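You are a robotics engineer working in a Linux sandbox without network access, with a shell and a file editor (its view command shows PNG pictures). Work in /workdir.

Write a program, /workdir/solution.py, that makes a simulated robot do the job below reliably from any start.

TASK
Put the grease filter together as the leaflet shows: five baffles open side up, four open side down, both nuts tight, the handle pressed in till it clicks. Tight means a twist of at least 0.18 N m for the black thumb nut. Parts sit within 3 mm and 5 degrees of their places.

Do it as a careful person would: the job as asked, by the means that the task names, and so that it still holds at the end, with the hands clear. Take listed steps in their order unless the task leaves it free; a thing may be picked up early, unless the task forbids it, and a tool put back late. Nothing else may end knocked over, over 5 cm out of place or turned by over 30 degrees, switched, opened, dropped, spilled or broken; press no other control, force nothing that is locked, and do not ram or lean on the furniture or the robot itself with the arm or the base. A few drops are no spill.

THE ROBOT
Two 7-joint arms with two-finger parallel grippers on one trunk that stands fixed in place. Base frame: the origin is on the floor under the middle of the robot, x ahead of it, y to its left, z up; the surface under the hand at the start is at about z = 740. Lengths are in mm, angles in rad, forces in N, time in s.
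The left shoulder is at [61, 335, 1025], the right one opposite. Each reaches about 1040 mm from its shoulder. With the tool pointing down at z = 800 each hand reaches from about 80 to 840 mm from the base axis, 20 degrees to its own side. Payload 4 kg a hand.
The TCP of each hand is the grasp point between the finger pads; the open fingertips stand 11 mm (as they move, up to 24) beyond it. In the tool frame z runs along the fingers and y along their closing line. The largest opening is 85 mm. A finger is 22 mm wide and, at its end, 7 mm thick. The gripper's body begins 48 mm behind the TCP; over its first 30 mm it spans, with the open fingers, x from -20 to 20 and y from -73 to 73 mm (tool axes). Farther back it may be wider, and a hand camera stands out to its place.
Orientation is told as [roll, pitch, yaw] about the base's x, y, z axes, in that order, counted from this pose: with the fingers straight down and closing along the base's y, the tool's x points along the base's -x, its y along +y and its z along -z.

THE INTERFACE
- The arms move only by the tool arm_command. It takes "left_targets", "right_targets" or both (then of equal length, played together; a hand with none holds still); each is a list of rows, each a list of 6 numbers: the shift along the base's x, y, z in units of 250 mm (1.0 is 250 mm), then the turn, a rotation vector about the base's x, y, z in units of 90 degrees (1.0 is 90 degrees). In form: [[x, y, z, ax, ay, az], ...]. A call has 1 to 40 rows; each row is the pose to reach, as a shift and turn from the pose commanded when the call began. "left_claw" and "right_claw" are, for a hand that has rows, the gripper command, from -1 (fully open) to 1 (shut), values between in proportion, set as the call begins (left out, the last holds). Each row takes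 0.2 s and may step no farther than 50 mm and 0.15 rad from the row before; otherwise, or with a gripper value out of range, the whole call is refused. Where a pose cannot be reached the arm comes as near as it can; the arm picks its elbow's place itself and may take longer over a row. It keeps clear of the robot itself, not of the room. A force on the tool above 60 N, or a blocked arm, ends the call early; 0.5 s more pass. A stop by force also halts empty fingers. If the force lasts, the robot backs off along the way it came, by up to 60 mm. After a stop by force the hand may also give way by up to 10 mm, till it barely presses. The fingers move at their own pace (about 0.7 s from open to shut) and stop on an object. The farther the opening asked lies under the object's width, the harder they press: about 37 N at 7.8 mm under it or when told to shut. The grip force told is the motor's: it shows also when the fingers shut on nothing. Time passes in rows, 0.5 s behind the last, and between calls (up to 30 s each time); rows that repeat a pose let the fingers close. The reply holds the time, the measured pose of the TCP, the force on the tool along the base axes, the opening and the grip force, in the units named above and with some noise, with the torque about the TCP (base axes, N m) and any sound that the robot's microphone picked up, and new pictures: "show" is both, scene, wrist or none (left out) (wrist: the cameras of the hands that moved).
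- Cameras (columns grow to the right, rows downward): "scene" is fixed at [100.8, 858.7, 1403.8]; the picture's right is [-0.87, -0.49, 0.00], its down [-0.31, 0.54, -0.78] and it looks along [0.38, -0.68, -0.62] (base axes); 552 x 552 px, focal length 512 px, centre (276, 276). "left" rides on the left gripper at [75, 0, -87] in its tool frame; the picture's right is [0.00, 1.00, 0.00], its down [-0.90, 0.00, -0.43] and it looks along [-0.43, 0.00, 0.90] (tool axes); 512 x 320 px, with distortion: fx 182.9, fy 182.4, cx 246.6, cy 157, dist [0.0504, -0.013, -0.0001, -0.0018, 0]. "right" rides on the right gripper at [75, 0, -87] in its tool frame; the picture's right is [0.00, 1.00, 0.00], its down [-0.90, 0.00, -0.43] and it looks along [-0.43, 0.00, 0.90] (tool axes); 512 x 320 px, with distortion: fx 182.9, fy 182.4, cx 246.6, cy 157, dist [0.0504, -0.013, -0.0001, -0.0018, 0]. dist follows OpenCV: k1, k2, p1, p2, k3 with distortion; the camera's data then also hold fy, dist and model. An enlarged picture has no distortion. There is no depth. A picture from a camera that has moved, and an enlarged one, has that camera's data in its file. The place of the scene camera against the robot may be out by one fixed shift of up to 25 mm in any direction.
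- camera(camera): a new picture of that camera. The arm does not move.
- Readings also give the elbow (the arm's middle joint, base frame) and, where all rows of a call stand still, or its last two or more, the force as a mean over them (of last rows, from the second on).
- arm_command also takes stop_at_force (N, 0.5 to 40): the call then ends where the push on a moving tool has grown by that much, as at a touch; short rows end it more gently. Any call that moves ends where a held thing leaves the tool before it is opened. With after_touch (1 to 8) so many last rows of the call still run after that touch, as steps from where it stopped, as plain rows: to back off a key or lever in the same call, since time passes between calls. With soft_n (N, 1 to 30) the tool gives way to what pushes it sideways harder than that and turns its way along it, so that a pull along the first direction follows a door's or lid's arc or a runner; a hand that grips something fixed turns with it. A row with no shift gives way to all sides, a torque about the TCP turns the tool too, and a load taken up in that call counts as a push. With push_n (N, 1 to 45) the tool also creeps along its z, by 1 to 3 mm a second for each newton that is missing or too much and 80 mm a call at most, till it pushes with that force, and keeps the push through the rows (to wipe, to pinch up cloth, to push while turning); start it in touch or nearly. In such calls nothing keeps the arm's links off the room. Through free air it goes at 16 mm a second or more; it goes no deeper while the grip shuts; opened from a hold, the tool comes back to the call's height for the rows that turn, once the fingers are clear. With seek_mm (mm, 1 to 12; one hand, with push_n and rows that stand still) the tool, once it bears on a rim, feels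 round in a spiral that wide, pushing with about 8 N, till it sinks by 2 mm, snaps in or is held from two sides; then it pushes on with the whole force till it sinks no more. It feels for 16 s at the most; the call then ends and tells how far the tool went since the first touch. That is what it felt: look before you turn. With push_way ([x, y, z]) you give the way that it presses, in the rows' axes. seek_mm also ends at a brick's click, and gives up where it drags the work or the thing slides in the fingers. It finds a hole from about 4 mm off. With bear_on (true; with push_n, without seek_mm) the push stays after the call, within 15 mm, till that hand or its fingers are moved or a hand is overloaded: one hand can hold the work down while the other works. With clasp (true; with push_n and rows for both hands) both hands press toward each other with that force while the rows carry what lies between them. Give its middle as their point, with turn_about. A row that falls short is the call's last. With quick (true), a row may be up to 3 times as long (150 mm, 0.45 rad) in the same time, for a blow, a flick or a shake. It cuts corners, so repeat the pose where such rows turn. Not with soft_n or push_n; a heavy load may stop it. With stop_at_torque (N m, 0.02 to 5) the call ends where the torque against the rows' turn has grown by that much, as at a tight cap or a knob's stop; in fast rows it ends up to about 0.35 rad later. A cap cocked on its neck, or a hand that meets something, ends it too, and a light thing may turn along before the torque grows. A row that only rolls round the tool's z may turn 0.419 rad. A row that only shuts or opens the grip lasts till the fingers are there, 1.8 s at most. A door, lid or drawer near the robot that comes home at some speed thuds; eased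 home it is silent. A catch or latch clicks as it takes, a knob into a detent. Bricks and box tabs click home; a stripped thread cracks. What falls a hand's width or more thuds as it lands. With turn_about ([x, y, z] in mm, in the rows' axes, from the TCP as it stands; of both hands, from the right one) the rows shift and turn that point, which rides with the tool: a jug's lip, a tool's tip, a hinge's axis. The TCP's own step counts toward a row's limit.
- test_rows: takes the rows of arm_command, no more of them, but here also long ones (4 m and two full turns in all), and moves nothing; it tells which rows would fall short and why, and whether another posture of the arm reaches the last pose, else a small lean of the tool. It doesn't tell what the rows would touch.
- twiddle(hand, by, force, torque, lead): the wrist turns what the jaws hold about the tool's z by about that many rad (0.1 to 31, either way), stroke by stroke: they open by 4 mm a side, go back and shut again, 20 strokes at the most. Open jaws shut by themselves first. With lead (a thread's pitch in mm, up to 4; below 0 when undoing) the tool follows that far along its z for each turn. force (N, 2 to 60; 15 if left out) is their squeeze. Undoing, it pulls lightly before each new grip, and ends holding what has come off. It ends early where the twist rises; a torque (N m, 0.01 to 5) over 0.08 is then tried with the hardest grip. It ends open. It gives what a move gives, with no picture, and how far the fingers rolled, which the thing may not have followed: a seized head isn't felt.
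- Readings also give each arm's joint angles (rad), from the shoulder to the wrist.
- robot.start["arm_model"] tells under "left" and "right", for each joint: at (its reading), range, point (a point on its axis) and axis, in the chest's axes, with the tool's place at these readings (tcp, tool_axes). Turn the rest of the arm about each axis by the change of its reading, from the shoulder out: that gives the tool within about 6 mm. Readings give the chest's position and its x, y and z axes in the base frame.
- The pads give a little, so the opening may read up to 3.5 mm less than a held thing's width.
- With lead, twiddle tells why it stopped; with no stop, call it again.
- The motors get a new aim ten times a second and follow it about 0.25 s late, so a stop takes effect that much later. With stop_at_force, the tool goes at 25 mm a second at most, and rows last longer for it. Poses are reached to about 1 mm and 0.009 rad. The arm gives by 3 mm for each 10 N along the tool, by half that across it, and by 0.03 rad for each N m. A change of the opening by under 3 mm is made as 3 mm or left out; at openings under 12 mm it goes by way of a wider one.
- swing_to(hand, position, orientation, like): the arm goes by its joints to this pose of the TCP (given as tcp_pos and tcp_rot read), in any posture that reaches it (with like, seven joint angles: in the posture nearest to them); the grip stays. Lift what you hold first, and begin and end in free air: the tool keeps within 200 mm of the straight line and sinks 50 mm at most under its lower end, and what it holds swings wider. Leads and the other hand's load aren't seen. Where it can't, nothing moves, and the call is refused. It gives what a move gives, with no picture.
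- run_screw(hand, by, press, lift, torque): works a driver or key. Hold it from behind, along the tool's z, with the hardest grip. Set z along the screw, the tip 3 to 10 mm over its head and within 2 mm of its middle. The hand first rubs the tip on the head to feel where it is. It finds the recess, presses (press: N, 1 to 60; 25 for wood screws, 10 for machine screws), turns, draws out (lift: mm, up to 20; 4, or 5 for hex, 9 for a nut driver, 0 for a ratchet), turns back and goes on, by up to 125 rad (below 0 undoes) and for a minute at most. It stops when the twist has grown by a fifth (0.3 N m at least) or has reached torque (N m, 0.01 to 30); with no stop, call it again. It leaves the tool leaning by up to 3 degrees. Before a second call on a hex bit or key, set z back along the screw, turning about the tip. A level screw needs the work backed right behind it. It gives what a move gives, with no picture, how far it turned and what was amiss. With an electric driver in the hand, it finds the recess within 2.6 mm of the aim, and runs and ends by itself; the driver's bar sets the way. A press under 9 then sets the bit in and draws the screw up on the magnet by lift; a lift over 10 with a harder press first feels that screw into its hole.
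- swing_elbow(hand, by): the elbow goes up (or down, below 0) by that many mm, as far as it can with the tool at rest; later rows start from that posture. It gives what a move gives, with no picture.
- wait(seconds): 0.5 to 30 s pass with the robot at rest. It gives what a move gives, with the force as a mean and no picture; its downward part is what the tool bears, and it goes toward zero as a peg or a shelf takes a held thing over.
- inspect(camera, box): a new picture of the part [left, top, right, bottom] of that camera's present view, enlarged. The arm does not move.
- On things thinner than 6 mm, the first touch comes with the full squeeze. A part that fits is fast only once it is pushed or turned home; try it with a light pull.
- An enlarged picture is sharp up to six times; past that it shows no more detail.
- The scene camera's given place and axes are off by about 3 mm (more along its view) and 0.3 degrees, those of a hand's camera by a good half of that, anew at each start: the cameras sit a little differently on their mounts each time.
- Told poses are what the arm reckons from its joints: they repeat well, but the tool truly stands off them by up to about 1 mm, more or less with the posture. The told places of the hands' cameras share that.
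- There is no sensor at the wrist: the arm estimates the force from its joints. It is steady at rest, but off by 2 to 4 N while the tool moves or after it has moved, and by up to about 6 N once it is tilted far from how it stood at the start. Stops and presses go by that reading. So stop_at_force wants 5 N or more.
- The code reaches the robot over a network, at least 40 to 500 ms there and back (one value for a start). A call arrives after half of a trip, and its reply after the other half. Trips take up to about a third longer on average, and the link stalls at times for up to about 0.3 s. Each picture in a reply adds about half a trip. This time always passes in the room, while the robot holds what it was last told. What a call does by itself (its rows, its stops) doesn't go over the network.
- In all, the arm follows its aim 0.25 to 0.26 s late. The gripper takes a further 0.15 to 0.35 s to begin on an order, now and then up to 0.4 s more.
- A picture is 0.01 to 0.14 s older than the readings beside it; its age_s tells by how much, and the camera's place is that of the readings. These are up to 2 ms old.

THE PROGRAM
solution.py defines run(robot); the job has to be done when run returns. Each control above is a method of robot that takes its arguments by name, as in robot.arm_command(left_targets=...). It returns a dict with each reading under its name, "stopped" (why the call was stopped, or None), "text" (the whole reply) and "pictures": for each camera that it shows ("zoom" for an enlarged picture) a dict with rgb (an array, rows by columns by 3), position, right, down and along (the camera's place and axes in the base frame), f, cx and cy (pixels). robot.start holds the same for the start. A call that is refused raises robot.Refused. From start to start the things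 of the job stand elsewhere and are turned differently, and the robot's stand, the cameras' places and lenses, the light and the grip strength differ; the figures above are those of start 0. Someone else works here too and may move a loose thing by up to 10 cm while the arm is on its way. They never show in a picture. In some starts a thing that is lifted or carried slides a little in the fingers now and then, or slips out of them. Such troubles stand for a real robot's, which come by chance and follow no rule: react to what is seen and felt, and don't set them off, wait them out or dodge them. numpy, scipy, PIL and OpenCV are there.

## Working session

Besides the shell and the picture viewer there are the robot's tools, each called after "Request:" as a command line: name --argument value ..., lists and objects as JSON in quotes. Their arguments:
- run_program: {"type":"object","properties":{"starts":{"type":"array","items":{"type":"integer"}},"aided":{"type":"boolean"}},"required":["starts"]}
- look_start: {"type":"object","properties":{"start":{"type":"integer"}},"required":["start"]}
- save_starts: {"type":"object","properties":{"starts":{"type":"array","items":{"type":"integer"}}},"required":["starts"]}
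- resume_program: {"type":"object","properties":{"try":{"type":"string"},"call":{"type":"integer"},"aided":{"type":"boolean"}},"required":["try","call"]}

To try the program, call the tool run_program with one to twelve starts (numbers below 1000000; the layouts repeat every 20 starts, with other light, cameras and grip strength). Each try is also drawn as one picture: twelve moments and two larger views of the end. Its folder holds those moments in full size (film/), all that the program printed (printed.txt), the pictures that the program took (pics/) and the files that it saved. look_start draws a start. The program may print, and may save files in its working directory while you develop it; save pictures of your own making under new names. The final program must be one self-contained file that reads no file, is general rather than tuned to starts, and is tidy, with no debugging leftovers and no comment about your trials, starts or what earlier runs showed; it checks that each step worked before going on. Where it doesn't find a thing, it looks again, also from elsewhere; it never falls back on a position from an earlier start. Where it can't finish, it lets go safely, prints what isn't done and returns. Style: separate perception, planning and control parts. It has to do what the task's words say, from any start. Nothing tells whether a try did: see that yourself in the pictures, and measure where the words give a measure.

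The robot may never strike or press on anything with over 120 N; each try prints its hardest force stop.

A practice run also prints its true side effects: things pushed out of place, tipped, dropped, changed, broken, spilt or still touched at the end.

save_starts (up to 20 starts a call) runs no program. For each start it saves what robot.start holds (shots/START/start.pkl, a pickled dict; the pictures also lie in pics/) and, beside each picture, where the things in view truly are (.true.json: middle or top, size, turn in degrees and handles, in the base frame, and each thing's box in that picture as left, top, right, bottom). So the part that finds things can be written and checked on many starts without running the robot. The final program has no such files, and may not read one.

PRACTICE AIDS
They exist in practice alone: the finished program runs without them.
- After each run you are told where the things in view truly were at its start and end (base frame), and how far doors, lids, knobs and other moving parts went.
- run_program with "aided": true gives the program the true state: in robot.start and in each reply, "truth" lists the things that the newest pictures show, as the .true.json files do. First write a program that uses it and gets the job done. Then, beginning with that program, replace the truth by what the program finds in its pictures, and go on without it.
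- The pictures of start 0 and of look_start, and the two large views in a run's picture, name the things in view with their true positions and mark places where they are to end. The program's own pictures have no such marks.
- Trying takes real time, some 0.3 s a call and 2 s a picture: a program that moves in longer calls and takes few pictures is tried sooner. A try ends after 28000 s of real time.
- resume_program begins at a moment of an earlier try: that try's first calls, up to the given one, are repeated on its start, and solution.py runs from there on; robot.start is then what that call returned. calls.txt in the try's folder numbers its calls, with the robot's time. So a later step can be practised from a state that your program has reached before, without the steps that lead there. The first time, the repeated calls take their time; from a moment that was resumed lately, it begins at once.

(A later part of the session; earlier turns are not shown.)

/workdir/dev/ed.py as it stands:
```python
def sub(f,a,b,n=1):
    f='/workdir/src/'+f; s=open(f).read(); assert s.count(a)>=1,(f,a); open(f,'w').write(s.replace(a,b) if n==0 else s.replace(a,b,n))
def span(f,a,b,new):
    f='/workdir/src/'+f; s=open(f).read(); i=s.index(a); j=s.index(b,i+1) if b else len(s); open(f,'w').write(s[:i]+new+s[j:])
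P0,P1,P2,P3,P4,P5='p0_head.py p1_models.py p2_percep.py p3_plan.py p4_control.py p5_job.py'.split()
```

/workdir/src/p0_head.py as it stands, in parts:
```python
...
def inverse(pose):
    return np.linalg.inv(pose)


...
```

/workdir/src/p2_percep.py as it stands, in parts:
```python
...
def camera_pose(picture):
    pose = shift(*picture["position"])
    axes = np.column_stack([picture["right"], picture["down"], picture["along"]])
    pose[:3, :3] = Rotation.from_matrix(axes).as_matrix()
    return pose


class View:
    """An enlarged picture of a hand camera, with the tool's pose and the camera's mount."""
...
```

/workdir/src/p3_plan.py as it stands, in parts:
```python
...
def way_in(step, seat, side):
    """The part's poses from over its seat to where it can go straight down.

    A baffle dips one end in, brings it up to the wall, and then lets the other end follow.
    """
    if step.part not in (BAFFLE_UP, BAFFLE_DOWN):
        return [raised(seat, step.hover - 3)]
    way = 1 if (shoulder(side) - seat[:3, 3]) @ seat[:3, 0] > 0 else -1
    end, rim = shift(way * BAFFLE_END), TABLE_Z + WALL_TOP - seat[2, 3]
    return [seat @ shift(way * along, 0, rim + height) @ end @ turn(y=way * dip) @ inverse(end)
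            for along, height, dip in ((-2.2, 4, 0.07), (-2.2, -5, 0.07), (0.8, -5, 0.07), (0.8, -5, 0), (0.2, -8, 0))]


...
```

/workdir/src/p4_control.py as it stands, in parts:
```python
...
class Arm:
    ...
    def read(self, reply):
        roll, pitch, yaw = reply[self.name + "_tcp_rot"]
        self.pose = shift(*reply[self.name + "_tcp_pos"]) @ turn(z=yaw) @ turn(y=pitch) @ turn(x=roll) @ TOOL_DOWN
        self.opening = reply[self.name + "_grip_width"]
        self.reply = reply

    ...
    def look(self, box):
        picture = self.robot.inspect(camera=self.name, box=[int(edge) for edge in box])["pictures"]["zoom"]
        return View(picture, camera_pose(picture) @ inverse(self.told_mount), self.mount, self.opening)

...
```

```bash
cd /workdir; python3 - <<'E'
exec(open('/workdir/dev/ed.py').read())
sub(P4,"return View(picture, camera_pose(picture) @ inverse(self.told_mount), self.mount, self.opening)","return View(picture, self.pose, self.mount, self.opening)")
sub(P3,"(0.8, -5, 0.07), (0.8, -5, 0), (0.2, -8, 0)","(0.7, -5, 0.07), (0.7, -5, 0), (0.1, -8, 0)")
E
grep -v -E "~|frame #|hold #|obstacle|confirm|grip " runs/016_start24/log.txt | grep -v -E "^     <(nut|handle b|clamp|down)" | cut -c1-150 | sed -n '1,200p' | awk 'NR<62 || /handle|!!|clamp|slide/'
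```

```text
  60 survey
     #1-23
     <frame [660.4 115.  740. ] 177.0 s=0.53>
     <handle, lying [ 431.5 -180.7  740. ] 78.2 s=0.81>
     <up [668.9 273.7 740. ] 177.4 s=0.51>
     <up [671.5 339.4 740. ] -0.7 s=0.51>
     <up [662.9 393.  740. ] -0.0 s=0.45>
  60 plan side 1 cost 17.6 <up [671.5 339.4 740. ] -0.7 s=0.51> grasp [ -0.7 -16.8  10.6] tilt 29 w 2 seat [-100.    0.    3.]
  96 examine #25 #26 <up [672.3 336.6 740. ] -0.6 s=0.64> [ 0.8 -2.8]
 130 lowered l [744.6 123.4 777.1] w=2.3 F=[-0.8, -0.3, 3.5]  [ 0.9  0.1 -0.1 -0.1 -0.2 -0. ]
 135 plan side 1 cost 8.2 <up [669.7 271.1 740. ] 177.5 s=0.51> grasp [-25.  -16.8   5.5] tilt 0 w 2 seat [100.   0.   3.]
 142 examine #30 #31 <up [669.1 270.8 740. ] 177.3 s=0.63> [-0.6 -0.3]
 172 lowered l [576.7  95.5 772.8] w=2.3 F=[0.4, 1.4, 0.8]  [-0.1 -0.2  1.3  0.1  0.2 -0. ]
 178 plan side 1 cost 5.2 <up [664.2 390.3 740. ] 0.1 s=0.45> grasp [  0.  -16.8   5.5] tilt 0 w 2 seat [-50.   0.   3.]
 184 examine #35 #36 <up [663.9 390.4 740. ] 0.3 s=0.69> [-0.3  0.1]
 223 lowered l [693.6 115.1 771.2] w=2.3 F=[-0.1, 0.2, 1.1]  [ 0.2  0.2  0.5 -0.1  0.1 -0.1]
 228 !! Setback with the inner baffles, open side up: no part for the inner baffles, open side up is to be seen
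 278 survey
     #40-55
     <frame [659.4 115.9 740. ] 177.2 s=0.50>
     <handle, lying [ 431.6 -181.   740. ] 78.1 s=0.81>
     <up [620.1 453.5 740. ] 0.7 s=0.50>
     <up [728.5 557.6 740. ] 29.8 s=0.46>
 278 plan side 1 cost 4.0 <up [620.1 453.5 740. ] 0.7 s=0.50> grasp [0.  0.  3.8] tilt 0 w 36 seat [0. 0. 3.]
 312 examine #56 #57 <up [620.9 450.5 740. ] 0.6 s=0.56> [ 0.8 -3. ]
 344 lowered l [661.7 113.  771.7] w=35.9 F=[0.8, 4.8, 3.3]  [ 0.1  0.4 -1.2  0.1  0.1  0. ]
 349 plan side 1 cost 8.8 <up [729.3 554.4 740. ] 29.8 s=0.46> grasp [-0.1  0.   6.5] tilt 14 w 36 seat [50.  0.  3.]
 356 examine #61 #62 <up [730.5 553.3 740. ] 29.5 s=0.59> [ 1.1 -1.1]
 366 !! Setback with the inner baffles, open side up: the left arm stopped: stopped in row 9 (left hand): the held thing left the tool; the commanded 
 420 survey
     #63-78
     <frame [659.6 115.1 740. ] 177.3 s=0.45>
     <handle, lying [ 431.5 -181.   740. ] 78.1 s=0.81>
     <up [665.4 431.8 740. ] 29.9 s=0.50>
 420 plan side 1 cost 3.1 <up [665.4 431.8 740. ] 29.9 s=0.50> grasp [0.  0.  3.8] tilt 0 w 36 seat [50.  0.  3.]
 455 examine #79 #80 <up [666.9 430.7 740. ] 30.1 s=0.48> [ 1.5 -1.1]
 486 lowered l [610.3 117.2 769.9] w=35.9 F=[-0.5, 2.0, 0.8]  [-0.4  0.2  0.2  0.1 -0.1 -0.1]
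 494 plan side 1 cost 14.9 <down [608.6 -74.9 740. ] 172.8 s=0.51> grasp [ 0.1  0.  11.5] tilt 29 w 36 seat [-75.    0.   12.3]
 500 examine #85 #86 <down [610.3 -74.4 740. ] 173.1 s=0.96> [1.7 0.5]
 523 lowered l [735.  122.1 784.3] w=35.9 F=[3.0, -0.4, 2.4]  [ 0.  -0.4 -0.   0.1  0.1  0.3]
 528 plan side 1 cost 13.9 <down [ 639.  -161.4  740. ] 1.3 s=0.68> grasp [-0.1  0.   9. ] tilt 14 w 36 seat [-25.    0.   12.3]
 535 examine #90 #91 <down [ 641.3 -160.5  740. ] 1.4 s=0.94> [2.3 1. ]
 575 lowered l [685.1 124.8 784.3] w=35.9 F=[0.3, 1.3, 2.6]  [-0.2 -0.6 -0.  -0.1  0.1  0.2]
 580 plan side -1 cost 10.1 <down [ 717.7 -240.9  740. ] 13.8 s=0.74> grasp [-0.1  0.   9. ] tilt 14 w 36 seat [25.   0.  12.3]
 592 examine #95 #96 <down [ 717.1 -238.9  740. ] 13.9 s=0.86> [-0.5  2. ]
 600 !! Setback with the baffles, open side down: the right arm stopped: stopped in row 2 (right hand): the held thing left the tool; the commanded po
 654 survey
     #97-112
     <frame [658.7 114.8 740. ] 177.4 s=0.53>
     <handle, lying [ 431.6 -181.   740. ] 78.1 s=0.81>
 654 plan side -1 cost 12.1 <down [ 716.4 -258.7  740. ] 18.4 s=0.78> grasp [25.   0.   6.3] tilt 0 w 36 seat [75.   0.  12.3]
 685 examine #113 #114 <down [ 716.4 -256.7  740. ] 18.4 s=0.89> [-0.1  1.9]
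 713 lowered r [584.6  96.8 782. ] w=35.9 F=[1.8, -1.1, 3.9]  [ 0.5 -0.5 -0.2  0.  -0.1  0.1]
 718 plan side -1 cost 10.9 <down [ 626.6 -332.1  740. ] 11.0 s=0.77> grasp [-0.1  0.   9. ] tilt 14 w 36 seat [25.   0.  12.3]
 725 examine #118 #119 <down [ 626.  -331.9  740. ] 11.1 s=0.83> [-0.6  0.2]
 755 lowered r [634.3 104.5 783.8] w=35.9 F=[2.6, -1.8, 1.0]  [-0.3  1.2 -1.  -0.2 -0.  -0.2]
 760 plan side 1 cost 3.8 <clamp bar [484.2 365.7 740. ] 91.5 s=0.63> grasp [0.  0.  3.7] tilt 0 w 22 seat [ 0.   0.  30.4]
 771 examine #123 #124 <clamp bar [484.5 365.4 740. ] 91.5 s=0.76> [ 0.3 -0.2]
 790 lowered l [660.3 111.7 811.1] w=21.8 F=[3.2, 0.3, -0.1] touch [  1.3  -0.3 -13.6  -0.2  -0.1  -0.2]
 799 lowered l [656.4 112.2 810. ] w=21.8 F=[-0.5, 1.0, -1.5] touch [  1.3  -0.6 -12.5  -0.3   0.1   0.1]
 800 !! Setback with the clamp bar: the clamp bar does not go into its seat
     <handle, lying [ 431.5 -180.8  740. ] 78.1 s=0.80>
 858 plan side 1 cost 3.8 <clamp bar [482.5 365.5 740. ] 91.8 s=0.60> grasp [0.  0.  3.7] tilt 0 w 22 seat [ 0.   0.  30.4]
 876 examine #145 #146 <clamp bar [482.8 364.8 740. ] 91.8 s=0.75> [ 0.3 -0.7]
1200 slide 1 [-130. -100.]
1522 plan side -1 cost 2.6 <handle, lying [ 431.5 -180.8  740. ] 78.1 s=0.80> grasp [36.   5.5  3.9] tilt 0 w 16 seat [ 0.   0.  42.4]
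1527 examine #162 #163 <handle, lying [ 434.4 -179.4  740. ] 78.0 s=0.72> [2.9 1.4]
1544 !! Setback with the handle: the right arm stopped: it fell short
     <handle, lying [ 431.  -181.2  740. ] 78.0 s=0.80>
1606 plan side -1 cost 2.6 <handle, lying [ 431.  -181.2  740. ] 78.0 s=0.80> grasp [36.   5.5  3.9] tilt 0 w 16 seat [ 0.   0.  42.4]
1622 examine #180 #181 <handle, lying [ 433.9 -180.   740. ] 77.6 s=0.71> [2.9 1.1]
1639 !! Setback with the handle: the right arm stopped: it fell short
     <handle, lying [ 431.2 -181.6  740. ] 78.0 s=0.80>
1701 plan side -1 cost 2.6 <handle, lying [ 431.2 -181.6  740. ] 78.0 s=0.80> grasp [36.   5.5  3.9] tilt 0 w 16 seat [ 0.   0.  42.4]
1717 examine #198 #199 <handle, lying [ 434.  -180.6  740. ] 78.1 s=0.71> [2.8 1. ]
1734 !! Setback with the handle: the right arm stopped: it fell short
1734 !! Given up: the right arm stopped: it fell short
1750 !! Not done: handle
```

```bash
cd /workdir && wc -l src/*.py && cat src/p0_head.py src/p1_models.py
```

```text
   99 src/p0_head.py
  227 src/p1_models.py
  335 src/p2_percep.py
  325 src/p3_plan.py
   99 src/p4_control.py
  334 src/p5_job.py
 1419 total
"""Assemble the grease filter: nine baffles, clamp bar, two thumb nuts and the handle.

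The file has five parts: geometry and part models, perception, planning, control, and the job.
Lengths are in mm, angles in rad, forces in N. A pose is a 4 x 4 matrix in the base frame.
"""
from dataclasses import dataclass, field, replace
from itertools import product

import cv2
import numpy as np
from scipy.ndimage import gaussian_filter1d, maximum_filter
from scipy.optimize import least_squares
from scipy.spatial.transform import Rotation


class Trouble(Exception):
    """A step did not work out."""


# ======================================================================================
# Geometry
# ======================================================================================

TABLE_Z = 740.0
TOOL_DOWN = np.diag([-1.0, 1.0, -1.0, 1.0])


def shift(x=0.0, y=0.0, z=0.0):
    pose = np.eye(4)
    pose[:3, 3] = x, y, z
    return pose


def turn(x=0.0, y=0.0, z=0.0):
    """The rotation by the rotation vector (x, y, z)."""
    pose = np.eye(4)
    pose[:3, :3] = Rotation.from_rotvec([x, y, z]).as_matrix()
    return pose


def twist(step):
    """The pose for three shifts and a rotation vector."""
    return shift(*step[:3]) @ turn(*step[3:])


def inverse(pose):
    return np.linalg.inv(pose)


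def apply(pose, points):
    return np.asarray(points, float) @ pose[:3, :3].T + pose[:3, 3]


def rotvec(pose):
    return Rotation.from_matrix(pose[:3, :3]).as_rotvec()


def heading(pose):
    return np.arctan2(pose[1, 0], pose[0, 0])


def flat_pose(x, y, yaw, z=TABLE_Z):
    return shift(x, y, z) @ turn(z=yaw)


def tool_pose(x, y, z, yaw, tilt=0.0):
    """A pose of the tool pointing down; a positive tilt raises the camera's side."""
    return shift(x, y, z) @ turn(z=yaw) @ turn(y=tilt) @ TOOL_DOWN


def raised(pose, by):
    return shift(z=by) @ pose


def blend(start, end, share):
    """The pose that share of the way from start to end."""
    pose = turn(*share * rotvec(end @ inverse(start))) @ start
    pose[:3, 3] = start[:3, 3] + share * (end[:3, 3] - start[:3, 3])
    return pose


def gap(start, end):
    """The distance and the angle between two poses."""
    return np.linalg.norm(end[:3, 3] - start[:3, 3]), np.linalg.norm(rotvec(end @ inverse(start)))


def between(start, end, stride, angle):
    """Evenly spaced poses after start and up to end."""
    count = int(max(1, *np.ceil(np.divide(gap(start, end), (stride, angle)))))
    return [blend(start, end, (k + 1) / count) for k in range(count)]


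def wrap(angle, period=2 * np.pi):
    return (angle + period / 2) % period - period / 2


def unit(vectors):
    return vectors / np.maximum(np.linalg.norm(vectors, axis=-1, keepdims=True), 1e-9)


# ======================================================================================
# Part models: visible edges, and boxes that hide what lies behind them
# ======================================================================================

def box(x0, x1, y0, y1, z0, z1):
    return np.sort([[x0, y0, z0], [x1, y1, z1]], axis=0).astype(float)


def box_edges(corners):
    bits = [(i, j, k) for i in (0, 1) for j in (0, 1) for k in (0, 1)]
    at = {b: corners[list(b), [0, 1, 2]] for b in bits}
    return [(at[a], at[b]) for a in bits for b in bits
            if a < b and sum(p != q for p, q in zip(a, b)) == 1]


def chain(*points):
    return list(zip(points[:-1], points[1:]))


def ring(x, y, z, radius, sides=16):
    angles = np.linspace(0, 2 * np.pi, sides + 1)
    return chain(*[(x + radius * np.cos(a), y + radius * np.sin(a), z) for a in angles])


def disc_boxes(x, y, z0, z1, radius):
    """Boxes that fill most of an upright cylinder."""
    return [box(x - radius * np.cos(a), x + radius * np.cos(a),
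                y - radius * np.sin(a), y + radius * np.sin(a), z0, z1)
            for a in np.linspace(0.15, np.pi / 2 - 0.15, 7)]


class Shape:
    """A part's model, with its origin under its middle and its length along x.

    Its edge points fall into four groups, two sides and two ends; the sides may be thinned out.
    It looks the same after a turn by its period. Rounded edges may show off their lines by `rounding`.
    """

    def __init__(self, name, lines, boxes, spacing=2.0, thinning=1, period=np.pi, tone=None, rounding=0.1):
        self.name, self.spacing, self.thinning = name, spacing, thinning
        self.period, self.tone, self.rounding = period, tone, rounding
        self.lines, self.boxes = np.array(lines, float), np.array(boxes, float)
        self.bounds = np.array([self.boxes[:, 0].min(0), self.boxes[:, 1].max(0)])
        points, tangents = [np.zeros((0, 3))], [np.zeros((0, 3))]
        for a, b in self.lines:
            count = max(1, round(np.linalg.norm(b - a) / spacing))
            points.append(a + np.outer((np.arange(count) + 0.5) / count, b - a))
            tangents.append(np.tile(unit(b - a), (count, 1)))
        points, tangents = np.vstack(points), np.vstack(tangents)
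        side = (np.abs(tangents[:, 0]) > 0.999) & (np.abs(points[:, 1]) > 0.55 * self.bounds[1, 1])
        keep = ~side | (np.arange(len(side)) % thinning == 0)
        self.points, self.tangents = points[keep], tangents[keep]
        self.groups = np.where(side, points[:, 1] > 0, 2 + (points[:, 0] > 0))[keep]

    def moved(self, name, pose, period=None):
        """The same part after a shift and quarter turns."""
        return Shape(name, apply(pose, self.lines), np.sort(apply(pose, self.boxes), axis=1),
                     self.spacing, self.thinning, period or self.period, self.tone, self.rounding)

    def hides(self, points, eye):
        """Which of the points it hides from the eye; all are given in its own axes."""
        way = eye - points
        way[np.abs(way) < 1e-9] = 1e-9
        near = (self.boxes[:, 0] + 0.25 - points[:, None]) / way[:, None]
        far = (self.boxes[:, 1] - 0.25 - points[:, None]) / way[:, None]
        enter, leave = np.minimum(near, far).max(2), np.maximum(near, far).min(2)
        return ((enter < leave) & (leave > 0) & (enter < 1)).any(1)


RIB_PITCH, LEDGE_TOP, POST_TOP, SIDE_TOP, WALL_TOP = 25.0, 3.0, 27.4, 30.1, 37.7
STUD_X, STUD_TOP = 127.0, 56.0
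PEG_X, PEG_LENGTH = 36.0, 9.0
BAFFLE_END, BAR_HEIGHT, BLOCK_HEIGHT, NUT_HEIGHT = 95.0, 12.0, 14.0, 15.0


def frame_shape():
    lines, boxes = [], []
    for s in (1, -1):
        walls = [box(-119.8, 119.8, s * 96.2, s * 107.7, 0, WALL_TOP),
                 box(s * 120.2, s * 133.7, -107.8, 107.8, 0, SIDE_TOP)]
        posts = [box(k * RIB_PITCH - 4.8, k * RIB_PITCH + 4.8, s * 76.3, s * 88.6,
                     LEDGE_TOP, POST_TOP) for k in (-3, -1, 1, 3)]
        for solid in walls + posts:
            lines += [(a, b) for a, b in box_edges(solid) if max(a[2], b[2]) > LEDGE_TOP]
        lines += [((-120, s * 76.1, LEDGE_TOP), (120, s * 76.1, LEDGE_TOP)),
                  ((-133.7, s * 107.9, 0), (133.7, s * 107.9, 0)),
                  ((s * 133.7, -107.8, 0), (s * 133.7, 107.8, 0)),
                  ((s * 120.1, -76.1, 0), (s * 120.1, 76.1, 0))]
        boxes += walls + posts + [box(s * STUD_X - 3, s * STUD_X + 3, -3, 3, SIDE_TOP, STUD_TOP)]
        for x in np.arange(-4, 5) * RIB_PITCH:
            boxes.append(box(x - 2.3, x + 2.3, s * 89, s * 96.2, 0, 32))
            lines += [((x + dx, s * 89, WALL_TOP), (x + dx, s * 96.2, WALL_TOP)) for dx in (-0.6, 0.6)]
    return Shape("frame", lines, boxes, spacing=4.0)


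def baffle_shape():
    """A baffle with its open side up."""
    end = BAFFLE_END
    lines, boxes = [], [box(-87.5, 87.5, -18, 18, 0, 1.2)]
    for s in (1, -1):
        boxes += [box(-end, end, s * 16.9, s * 18, 0, 18), box(-end, end, s * 3.8, s * 18, 0, 1.2)]
        lines += [((-end, s * y, z), (end, s * y, z)) for y, z in ((17.6, 18), (17.85, 0), (16.95, 1.2))]
        for z in (0, 1.2):
            lines.append(((s * 87.5, -3.7, z), (s * 87.5, 3.7, z)))
            for t in (1, -1):
                lines += [((s * end, t * 17, z), (s * end, t * 5.2, z)),
                          ((s * 93.5, t * 3.7, z), (s * 87.5, t * 3.7, z))]
        lines += [((s * end, t * 17.3, 1.2), (s * end, t * 17.3, 18)) for t in (1, -1)]
    return Shape("baffle, open side up", lines, boxes, thinning=3)


def slab_shape(name, length, width, height, holes, hole_radius, tone=None):
    x, y, r = length / 2 - 0.1, width / 2 - 0.1, 3.0
    lines = [line for hole in holes for line in ring(hole, 0, height, hole_radius, 12)]
    for z in (0, height):
        for s in (1, -1):
            lines += [((r - x, s * y, z), (x - r, s * y, z)), ((s * x, r - y, z), (s * x, y - r, z))]
    return Shape(name, lines, [box(-x, x, -y, y, 0, height)], thinning=3, tone=tone, rounding=0.2)


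def nut_shape():
    lines = ring(0, 0, NUT_HEIGHT - 0.2, 14.1, 32) + ring(0, 0, 4.6, 13.9, 32) + ring(0, 0, NUT_HEIGHT, 3.5, 12)
    return Shape("nut", lines, disc_boxes(0, 0, 4.6, NUT_HEIGHT, 13.8), period=0, tone="black", rounding=0.3)


def handle_shape():
    """The upright handle; its origin lies between the soles of its legs."""
    outer, inner, side, sole, under, top = 43.5, 28.5, 6.3, 0.4, 21.0, 30.6
    boxes, lines = [box(-outer, outer, -side, side, under, top)], []
    outline = [(-outer, sole), (-outer, top), (outer, top), (outer, sole), (inner, sole), (inner, under),
               (-inner, under), (-inner, sole), (-outer, sole)]
    for s in (1, -1):
        lines += chain(*[(x, s * side, z) for x, z in outline])
        lines += [((s * PEG_X + dx, 0, -6.5), (s * PEG_X + dx, 0, -1)) for dx in (-3.3, 3.3)]
        boxes += [box(s * inner, s * outer, -side, side, sole, top),
                  box(s * PEG_X - 3, s * PEG_X + 3, -2.5, 2.5, -PEG_LENGTH, 0)]
    lines += [((x, 1 - side, z), (x, side - 1, z)) for x, z in outline[:-1]]
    return Shape("handle, upright", lines, boxes, tone="black", rounding=0.5)


FRAME = frame_shape()
BAFFLE_UP = baffle_shape()
BAFFLE_DOWN = BAFFLE_UP.moved("baffle, open side down", shift(z=18) @ turn(x=np.pi))
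BAR = slab_shape("clamp bar", 272, 22, BAR_HEIGHT, (-STUD_X, -PEG_X, PEG_X, STUD_X), 3.55)
BLOCK = slab_shape("handle block", 104, 32, BLOCK_HEIGHT, (-PEG_X, PEG_X), 4.3, tone="tan")
NUT = nut_shape()
HANDLE = handle_shape()
HANDLE_LAID = shift(y=11, z=7) @ turn(x=np.pi / 2)
HANDLE_FLAT = HANDLE.moved("handle, lying", HANDLE_LAID, period=2 * np.pi)
HANDLE_IN_BLOCK = HANDLE.moved("handle, in its block", shift(z=BLOCK_HEIGHT))


def tip_reach(opening):
    """How far the fingertips stand beyond the TCP."""
    return np.interp(opening, [14, 28, 36, 46, 65, 85], [24.5, 24.0, 23.3, 21.9, 18.0, 11.0])


def gripper_shape(opening):
    """The gripper in the tool's axes, a little oversize."""
    tip, half = tip_reach(opening), opening / 2
    boxes = [box(-21, 21, -48, 48, -110, -48), box(-40, 40, -48, 48, -110, -80)]
    for s in (1, -1):
        boxes += [box(-13, 13, s * (half - 1), s * (half + 14), tip - 45, tip + 1.5),
                  box(-15, 15, s * (half - 1), s * (half + 30), tip - 60, tip - 24),
                  box(-21, 21, s * min(half - 1, 14), s * (half + 42), -70, tip - 46),
                  box(-21, 21, s * 14, s * 85, -90, tip - 58)]
    return Shape("gripper", [], boxes)


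def gripper_points(opening):
    """Points on the outside of the fingers, the gripper, the camera and the wrist, in the tool's axes."""
    tip, half = tip_reach(opening), opening / 2
    profile = [(half, tip), (half, tip - 12), (half, tip - 24), (half + 7.5, tip), (half + 7.5, tip - 7),
               (half + 7.5, tip - 14), (half + 13, tip - 19), (half + 19, tip - 28), (half + 25, tip - 38),
               (half + 31, tip - 47), (half / 2 + 52, tip - 70), (73, -70), (73, -85)]
    points = [(x, s * y, z) for y, z in profile for s in (1, -1) for x in (-11, -4, 4, 11)]
    points += [(x, y, -48) for x in (-20, 0, 20) for y in (-25, 0, 25)]
    points += [(radius * np.cos(a), radius * np.sin(a), z) for a in np.arange(12) * np.pi / 6
               for radius, z in ((38, -75), (42, -110), (48, -150), (48, -200))]
    points += list(product((55, 78, 100), (-28, 0, 28), (-78, -120)))
    return np.array(points, float)


def pads_shape():
    """The outline of the fully open finger pads, as the hand camera sees it, in the tool's axes."""
    lines = []
    for s in (1, -1):
        lines += [((-10.7, s * 42.65, -18), (-10.7, s * 42.65, 3)), ((11, s * 49.5, -4), (11, s * 49.5, 5)),
                  ((-6, s * 42.65, 10.8), (6, s * 42.65, 10.8)), ((10.1, s * 43.7, 9), (10.1, s * 48, 9))]
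    return Shape("pads", lines, [box(-1, 1, -1, 1, -60, -59)], spacing=0.7)


@dataclass(eq=False)
class Thing:
    """A part at a pose, with how well the pictures bear that out (0 to 1)."""
    shape: Shape
    pose: np.ndarray
    support: float = 1.0

    @property
    def at(self):
        return self.pose[:3, 3]

    def hides(self, points, eye):
        local = inverse(self.pose)
        return self.shape.hides(apply(local, points), apply(local, eye))

    @property
    def corners(self):
        return apply(self.pose, list(product(*self.shape.bounds.T)))

    def outline(self, margin=0.0):
        """The corners of its footprint on the table."""
        middle, size, angle = cv2.minAreaRect(self.corners[:, :2].astype(np.float32))
        return cv2.boxPoints((middle, (size[0] + 2 * margin, size[1] + 2 * margin), angle))

    def distance(self, points):
        """How far the nearest of the points is from it, or from what lies under it."""
        local = apply(inverse(self.pose), points)[:, None]
        outside = np.maximum(self.shape.boxes[:, 0] - local, local - self.shape.boxes[:, 1])
        outside[..., 2] = local[..., 2] - self.shape.boxes[:, 1, 2]
        return float(np.linalg.norm(np.maximum(outside, 0), axis=2).min())

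    def overlaps(self, other, margin=0.0):
        return cv2.intersectConvexConvex(self.outline(margin), other.outline())[0] > 0
```

```bash
cd /workdir && cat src/p2_percep.py
```

```text
# ======================================================================================
# Perception
# ======================================================================================

PROFILE_STEP = 0.5                      # px between samples across an edge
SAMPLE_STEPS = np.vstack([np.zeros(6), np.random.default_rng(0).uniform(-1, 1, (1500, 6))])


def sample(image, pixels, outside=0.0):
    """The image's values at (..., 2) pixel places."""
    flat = (pixels.reshape(len(pixels), -1, 2) - 0.5).astype(np.float32)
    values = cv2.remap(image, flat[..., 0], flat[..., 1], cv2.INTER_LINEAR, borderValue=outside)
    return values.reshape(pixels.shape[:-1] + image.shape[2:])


def camera_pose(picture):
    pose = shift(*picture["position"])
    axes = np.column_stack([picture["right"], picture["down"], picture["along"]])
    pose[:3, :3] = Rotation.from_matrix(axes).as_matrix()
    return pose


class View:
    """An enlarged picture of a hand camera, with the tool's pose and the camera's mount."""

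    def __init__(self, picture, tool, mount, opening=None):
        self.picture, self.rgb = picture, np.asarray(picture["rgb"], np.float32)
        self.grey = self.rgb.mean(2)
        self.f, self.centre = picture["f"], np.array([picture["cx"], picture["cy"]])
        self.tool, self.mount = tool, mount
        self.blockers = [] if opening is None else [Thing(gripper_shape(opening), tool)]
        smooth = cv2.GaussianBlur(self.grey, (0, 0), 1.0)
        self.slope = np.dstack(np.gradient(smooth)[::-1])
        self.faint = max(0.9, 2.5 * np.percentile(np.linalg.norm(self.slope, axis=2), 35))

    @property
    def eye(self):
        return (self.tool @ self.mount)[:3, 3]

    def project(self, points):
        local = apply(inverse(self.tool @ self.mount), points)
        return self.f * local[..., :2] / np.maximum(local[..., 2:], 1.0) + self.centre

    def frames(self, pixels, margin=3):
        size = self.grey.shape[::-1]
        return ((pixels > margin) & (pixels < np.subtract(size, margin))).all(-1)


class Trace:
    """The edge strength (0 to 1) across each visible edge point of a thing, in one view."""

    def __init__(self, view, thing, blockers, slack):
        shape, pose = thing.shape, thing.pose
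        points = apply(pose, shape.points)
        seen = np.flatnonzero(view.frames(view.project(points)))
        for blocker in (*view.blockers, thing, *blockers):
            seen = seen[~blocker.hides(points[seen], view.eye)]
        self.count = len(seen)
        if not self.count:
            return
        self.local, self.groups = shape.points[seen], shape.groups[seen]
        self.pixels = view.project(points[seen])
        along = unit(view.project(apply(pose, self.local + 0.1 * shape.tangents[seen])) - self.pixels)
        self.normals = along[:, ::-1] * [-1, 1]
        self.jacobian = np.column_stack([
            self.across(view.project(apply(pose @ twist(step), self.local))) / 1e-3
            for step in 1e-3 * np.eye(6)])
        scale = view.f / np.linalg.norm(points[seen] - view.eye, axis=1).mean()
        self.tolerance = np.hypot(0.9, shape.rounding * scale)
        self.span = float(np.percentile(np.abs(self.jacobian) @ slack, 90))
        half = int((min(self.span, 70) + 6 * self.tolerance) / PROFILE_STEP)
        self.offsets = np.arange(-half, half + 1) * PROFILE_STEP
        grid = (self.pixels[:, None, None] + self.normals[:, None, None] * self.offsets[:, None, None]
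                + along[:, None, None] * np.linspace(-2, 2, 5)[:, None])
        grid = np.clip(grid, 0.5, np.subtract(view.grey.shape[::-1], 0.5))
        profile = sample(view.grey, grid).mean(2)
        sigma = 0.9 / PROFILE_STEP
        step = gaussian_filter1d(profile, sigma, order=1)
        step -= gaussian_filter1d(step, 3 * sigma)
        ridge = 0.8 * sigma * gaussian_filter1d(profile, sigma, order=2, truncate=6)
        self.energy = np.hypot(step, ridge) / PROFILE_STEP / view.faint
        self.strength = self.energy / (self.energy + 1.5)

    def across(self, pixels):
        return ((pixels - self.pixels) * self.normals).sum(1)

    def scores(self, steps):
        """The summed edge strength under the model after each of these small steps."""
        smooth = gaussian_filter1d(self.strength, max(0.3, 0.08 * self.span) / PROFILE_STEP)
        index = np.rint(steps @ self.jacobian.T / PROFILE_STEP).astype(int) + len(self.offsets) // 2
        return smooth[np.arange(self.count), np.clip(index, 0, len(self.offsets) - 1)].sum(1)

    def nearest_edges(self, within):
        """Each point's distance to the edge next to it (px), within so many tolerances, and its strength."""
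        energy, rows = self.energy, np.arange(self.count)
        peaks = np.zeros(energy.shape, bool)
        peaks[:, 1:-1] = (energy[:, 1:-1] >= energy[:, :-2]) & (energy[:, 1:-1] > energy[:, 2:])
        liking = peaks * self.strength * np.exp(-0.5 * (self.offsets / (within * self.tolerance)) ** 2)
        best = np.clip(liking.argmax(1), 1, len(self.offsets) - 2)
        before, at, after = (energy[rows, best + k] for k in (-1, 0, 1))
        fine = np.clip(0.5 * (after - before) / np.maximum(2 * at - before - after, 1e-6), -1, 1)
        return self.offsets[best] + fine * PROFILE_STEP, self.strength[rows, best] * peaks[rows, best]


def traces_of(thing, views, blockers, slack):
    traces = [Trace(view, thing, blockers, slack) for view in views]
    return [trace for trace in traces if trace.count >= 8]


def edge_support(thing, views, blockers=()):
    """How well a thing's edges lie on edges of the pictures; each side and end that shows must."""
    sums, counts = np.zeros(4), np.zeros(4)
    for trace in traces_of(thing, views, blockers, np.zeros(6)):
        distance, strength = trace.nearest_edges(1.1)
        hits = np.clip(2 * strength, 0, 1) ** 2 * np.exp(-0.5 * (distance / trace.tolerance) ** 2)
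        sums += np.bincount(trace.groups, hits, 4)
        counts += np.bincount(trace.groups, minlength=4)
    shown = counts >= 8
    return float(np.prod(sums[shown] / counts[shown]) ** (1 / shown.sum())) if counts.sum() >= 32 else 0.0


def fit(thing, views, slack, blockers=()):
    """The thing at the pose, within its slack (in its own axes), that suits the views best."""
    slack, start = np.asarray(slack, float), thing.pose
    thing, moved = Thing(thing.shape, start.copy(), 0.0), np.zeros(6)
    for spread in (1.0, 0.4, 0.15):
        traces = traces_of(thing, views, blockers, slack * spread)
        if not traces:
            return thing
        steps = SAMPLE_STEPS * spread * (slack > 0)
        scores = sum(trace.scores(steps * slack) for trace in traces)
        moved += steps[np.argmax(scores * (1 - 0.02 * ((moved + steps) ** 2).sum(1)))]
        thing.pose = start @ twist(moved * slack)
    for within in (1.7, 1.3, 1.1, 1.1):
        normal, right = 5 * np.eye(6), -2 * moved
        for trace in traces_of(thing, views, blockers, np.zeros(6)):
            distance, strength = trace.nearest_edges(within)
            weight = strength ** 2 / (1 + (distance / (0.6 * within * trace.tolerance)) ** 2) ** 2
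            jacobian = trace.jacobian * slack
            normal += jacobian.T @ (jacobian * weight[:, None])
            right += jacobian.T @ (distance * weight)
        moved += np.linalg.solve(normal, right)
        thing.pose = start @ twist(moved * slack)
    thing.support = edge_support(thing, views, blockers)
    return thing


def true_mount(views):
    """Where the camera sits on the tool, from its views of the open fingers over changing ground."""
    brightest = np.max([cv2.GaussianBlur(view.rgb, (0, 0), 0.8) for view in views], axis=0)
    silhouette = np.minimum(brightest, 0.6 * np.percentile(brightest, 75))
    view = View({**views[0].picture, "rgb": silhouette}, np.eye(4), views[0].mount)
    view.faint = 3.0
    fits = [fit(Thing(pads_shape(), shift(z=z)), [view], [5, 5, 4, 0, 0, 0]) for z in (-6, 0, 6)]
    pads = fit(max(fits, key=lambda thing: thing.support), [view], [1, 1, 1, 0, 0, 0])
    return inverse(pads.pose) @ view.mount if pads.support > 0.6 else view.mount


def on_table(reach, angle):
    """The slack of a thing that lies flat."""
    return np.array([reach, reach, 0, 0, 0, angle])


class TableMap:
    """The views laid flat on level planes over a stretch of the table."""

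    CELL = 2.0

    def __init__(self, views, low, high):
        self.views, self.low = views, np.asarray(low, float)
        axes = [np.arange(a, b, self.CELL) for a, b in zip(low, high)]
        self.grid = np.dstack(np.meshgrid(*axes))
        self.layers = {}

    def laid_flat(self, height):
        """For each view: the pixel over each cell at that height, and its weight."""
        points = np.dstack([self.grid, np.full(self.grid.shape[:2], TABLE_Z + height)])
        for view in self.views:
            pixels = view.project(points)
            steepness = -unit(points - view.eye)[..., 2]
            yield view, pixels, (view.frames(pixels) * steepness ** 4).astype(np.float32)

    def edge_layers(self, height):
        """Edge strength at that height, as cosine and sine of twice the edge's normal angle."""
        if height not in self.layers:
            total, weights = 0, 0.05
            for view, pixels, weight in self.laid_flat(height):
                slope = sample(view.slope, pixels) / view.faint
                gx, gy = ((slope * np.gradient(pixels, axis=axis)).sum(2) for axis in (1, 0))
                size = np.linalg.norm(slope, axis=2)
                double = (gx + 1j * gy) ** 2 / (gx ** 2 + gy ** 2 + 1e-9)
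                total, weights = total + weight * double * size / (size + 2), weights + weight
            self.layers[height] = [(part / weights).astype(np.float32) for part in (total.real, total.imag)]
        return self.layers[height]

    def tone_layer(self, tone, height):
        """How black, tan or blue each cell looks at that height."""
        if (tone, height) not in self.layers:
            total, weights = 0, 0.02
            for view, pixels, weight in self.laid_flat(height):
                total, weights = total + weight * sample(toned(view, tone), pixels), weights + weight
            self.layers[tone, height] = (total / weights).astype(np.float32)
        return self.layers[tone, height]

    def scores(self, shape, yaw):
        """How well the shape, seen from above and turned by yaw, matches at each cell."""
        half = int((np.abs(shape.bounds[:, :2]).max() * 1.35 + 10) / self.CELL)
        size = (2 * half + 1,) * 2
        if shape.tone:
            cells = np.dstack(np.meshgrid(*[np.arange(-half, half + 1) * self.CELL] * 2))
            points = apply(turn(z=-yaw), np.dstack([cells, np.zeros(size)]))[..., None, :2]
            inside = ((points > shape.boxes[:, 0, :2]) & (points < shape.boxes[:, 1, :2])).all(3).any(2)
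            near, wide = (cv2.dilate(inside.astype(np.uint8), np.ones((k, k))) > 0 for k in (3, 9))
            rim = wide & ~near
            kernel = (inside / inside.sum() - rim / rim.sum()).astype(np.float32)
            layer = self.tone_layer(shape.tone, round(shape.bounds[1, 2] - 3))
            return cv2.filter2D(layer, -1, kernel, borderType=cv2.BORDER_CONSTANT)
        level = np.abs(shape.tangents[:, 2]) < 0.1
        shown = level & ~shape.hides(shape.points, np.array([0, 0, 1e5])) & (shape.points[:, 2] > 0.5)
        points, tangents = (apply(turn(z=yaw), p[shown]) for p in (shape.points, shape.tangents))
        double = -(tangents[:, 0] + 1j * tangents[:, 1]) ** 2
        heights, total = np.rint(points[:, 2] / 3).astype(int) * 3, 0
        cells = np.rint(points[:, :2] / self.CELL).astype(int) + half
        for height in np.unique(heights):
            here = heights == height
            for layer, part in zip(self.edge_layers(height), (double.real, double.imag)):
                kernel = np.zeros(size, np.float32)
                np.add.at(kernel, (cells[here, 1], cells[here, 0]), part[here] / len(points))
                total = total + cv2.filter2D(layer, -1, kernel, borderType=cv2.BORDER_CONSTANT)
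        return total

    def candidates(self, shape, count):
        """The places where the shape matches best, as things that are still to be fitted."""
        stride = 3.0 / np.abs(shape.bounds[:, :2]).max()
        yaws = np.arange(0, max(shape.period, stride / 2), stride)
        best = np.full(self.grid.shape[:2], -np.inf, np.float32)
        best_yaw = np.zeros(best.shape)
        for yaw in yaws:
            scores = self.scores(shape, yaw)
            best_yaw[scores > best] = yaw
            best = np.maximum(best, scores)
        rows, columns = np.nonzero((best == maximum_filter(best, 9)) & (best > 0.05))
        order = np.argsort(-best[rows, columns])[:count]
        return [Thing(shape, flat_pose(*self.grid[r, c], best_yaw[r, c]), float(best[r, c]))
                for r, c in zip(rows[order], columns[order])]

    def patches(self, tone, height):
        """Blocks of that height over the large patches of a tone."""
        mask = cv2.morphologyEx((self.tone_layer(tone, 0) > 0.5).astype(np.uint8), cv2.MORPH_OPEN, np.ones((9, 9)))
        for contour in cv2.findContours(mask, cv2.RETR_EXTERNAL, cv2.CHAIN_APPROX_SIMPLE)[0]:
            x, y, width, depth = np.array(cv2.boundingRect(contour)) * self.CELL
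            solid = box(-width / 2, width / 2, -depth / 2, depth / 2, 0, height)
            yield Thing(Shape("obstacle", [], [solid]), flat_pose(*self.low + (x + width / 2, y + depth / 2), 0))


def toned(view, tone):
    """How black, tan or blue (0 to 1) each pixel is, against the colour of the table."""
    bright = view.grey > np.percentile(view.grey, 55)
    relative = view.rgb / np.median(view.rgb[bright], axis=0)
    if tone == "black":
        return np.clip((0.6 - relative.max(2)) / 0.16, 0, 1).astype(np.float32)
    red, green, blue = np.moveaxis(relative, 2, 0)
    if tone == "blue":
        return np.clip(((blue - red) / (blue + 0.1) - 0.25) / 0.15, 0, 1).astype(np.float32)
    yellow = (np.minimum(red, 1.1 * green) - blue) / (red + 0.1)
    return (np.clip((yellow - 0.1) / 0.1, 0, 1) * (red > 0.5)).astype(np.float32)


def find_frame(table, last, parts):
    """The frame, first where it was seen last with those parts in it, and then anywhere on the map."""
    slack = on_table(6, 0.04)
    frame = last and fit(last, table.views, slack, parts)
    if not frame or frame.support < 0.5:
        frame = max((fit(thing, table.views, slack) for thing in table.candidates(FRAME, 3)),
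                    key=lambda thing: thing.support, default=None)
    if not frame or frame.support < 0.35:
        raise Trouble("the frame is not to be seen")
    if last and abs(wrap(heading(frame.pose) - heading(last.pose))) > np.pi / 2:
        frame.pose = frame.pose @ turn(z=np.pi)
    return frame


def slack_of(shape, reach):
    """The slack of a flat-lying part whose points may be off by that much."""
    return on_table(reach, reach / np.abs(shape.bounds[:, :2]).max() if shape.period else 0)


def as_flipped(thing):
    """The baffle the other way up; None for other parts."""
    other = {BAFFLE_UP: BAFFLE_DOWN, BAFFLE_DOWN: BAFFLE_UP}.get(thing.shape)
    return other and Thing(other, thing.pose, thing.support)


def fit_lying(thing, views, reach, blockers):
    """A part on the table near that pose, whichever way up it lies."""
    fits = [fit(guess, views, slack_of(thing.shape, reach), blockers) for guess in (thing, as_flipped(thing)) if guess]
    return max(fits, key=lambda seen: seen.support + 0.03 * (seen.shape is thing.shape))


def find_loose(table, frame, wanted, refuted):
    """The parts on the table; `wanted` pairs the shapes of a kind of part with its number."""
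    fitted = []
    for shapes, count in wanted:
        for shape in shapes if count else ():
            candidates = [thing for thing in table.candidates(shape, 80)
                          if not thing.overlaps(frame, -3) and thing.at[0] < frame.at[0] + 280
                          and not any(old.shape in shapes and gap(old.pose, thing.pose)[0] < 6 for old in refuted)]
            for candidate in candidates[:3 + count * 3 // len(shapes)]:
                thing = fit_lying(candidate, table.views, 5, [frame])
                thing.support = (2 * thing.support + candidate.support) / 3
                fitted.append((thing, shapes, count))
    found = []
    for thing, shapes, count in sorted(fitted, key=lambda entry: -entry[0].support):
        if (thing.support > (0.62 if thing.shape.tone else 0.45)
                and not any(thing.overlaps(other, -3) for other in found)
                and sum(other.shape in shapes for other in found) < count):
            found.append(thing)
    return found + [Thing(BLOCK, thing.pose) for thing in found if thing.shape is HANDLE_IN_BLOCK]


def find_obstacles(table, loose):
    """The tall blue carton and the rack on its tan board, which stand beside the parts."""
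    blocks = [thing for thing in loose if thing.shape is BLOCK]
    return [*table.patches("blue", 180),
            *(patch for patch in table.patches("tan", 62) if not any(patch.overlaps(block) for block in blocks))]


def fit_in_hand(part, view):
    """A held part where it should sit between the fingers, or where it has slid to."""
    firm = fit(part, [view], [1.5, 0.8, 1.2, 0.008, 0.012, 0.008])
    slid = fit(part, [view], [12, 0, 8, 0, 0.2, 0])
    slid = fit(slid, [view], [1, 0.8, 1, 0.008, 0.012, 0.008])
    return slid if slid.support > firm.support + 0.08 else firm
```

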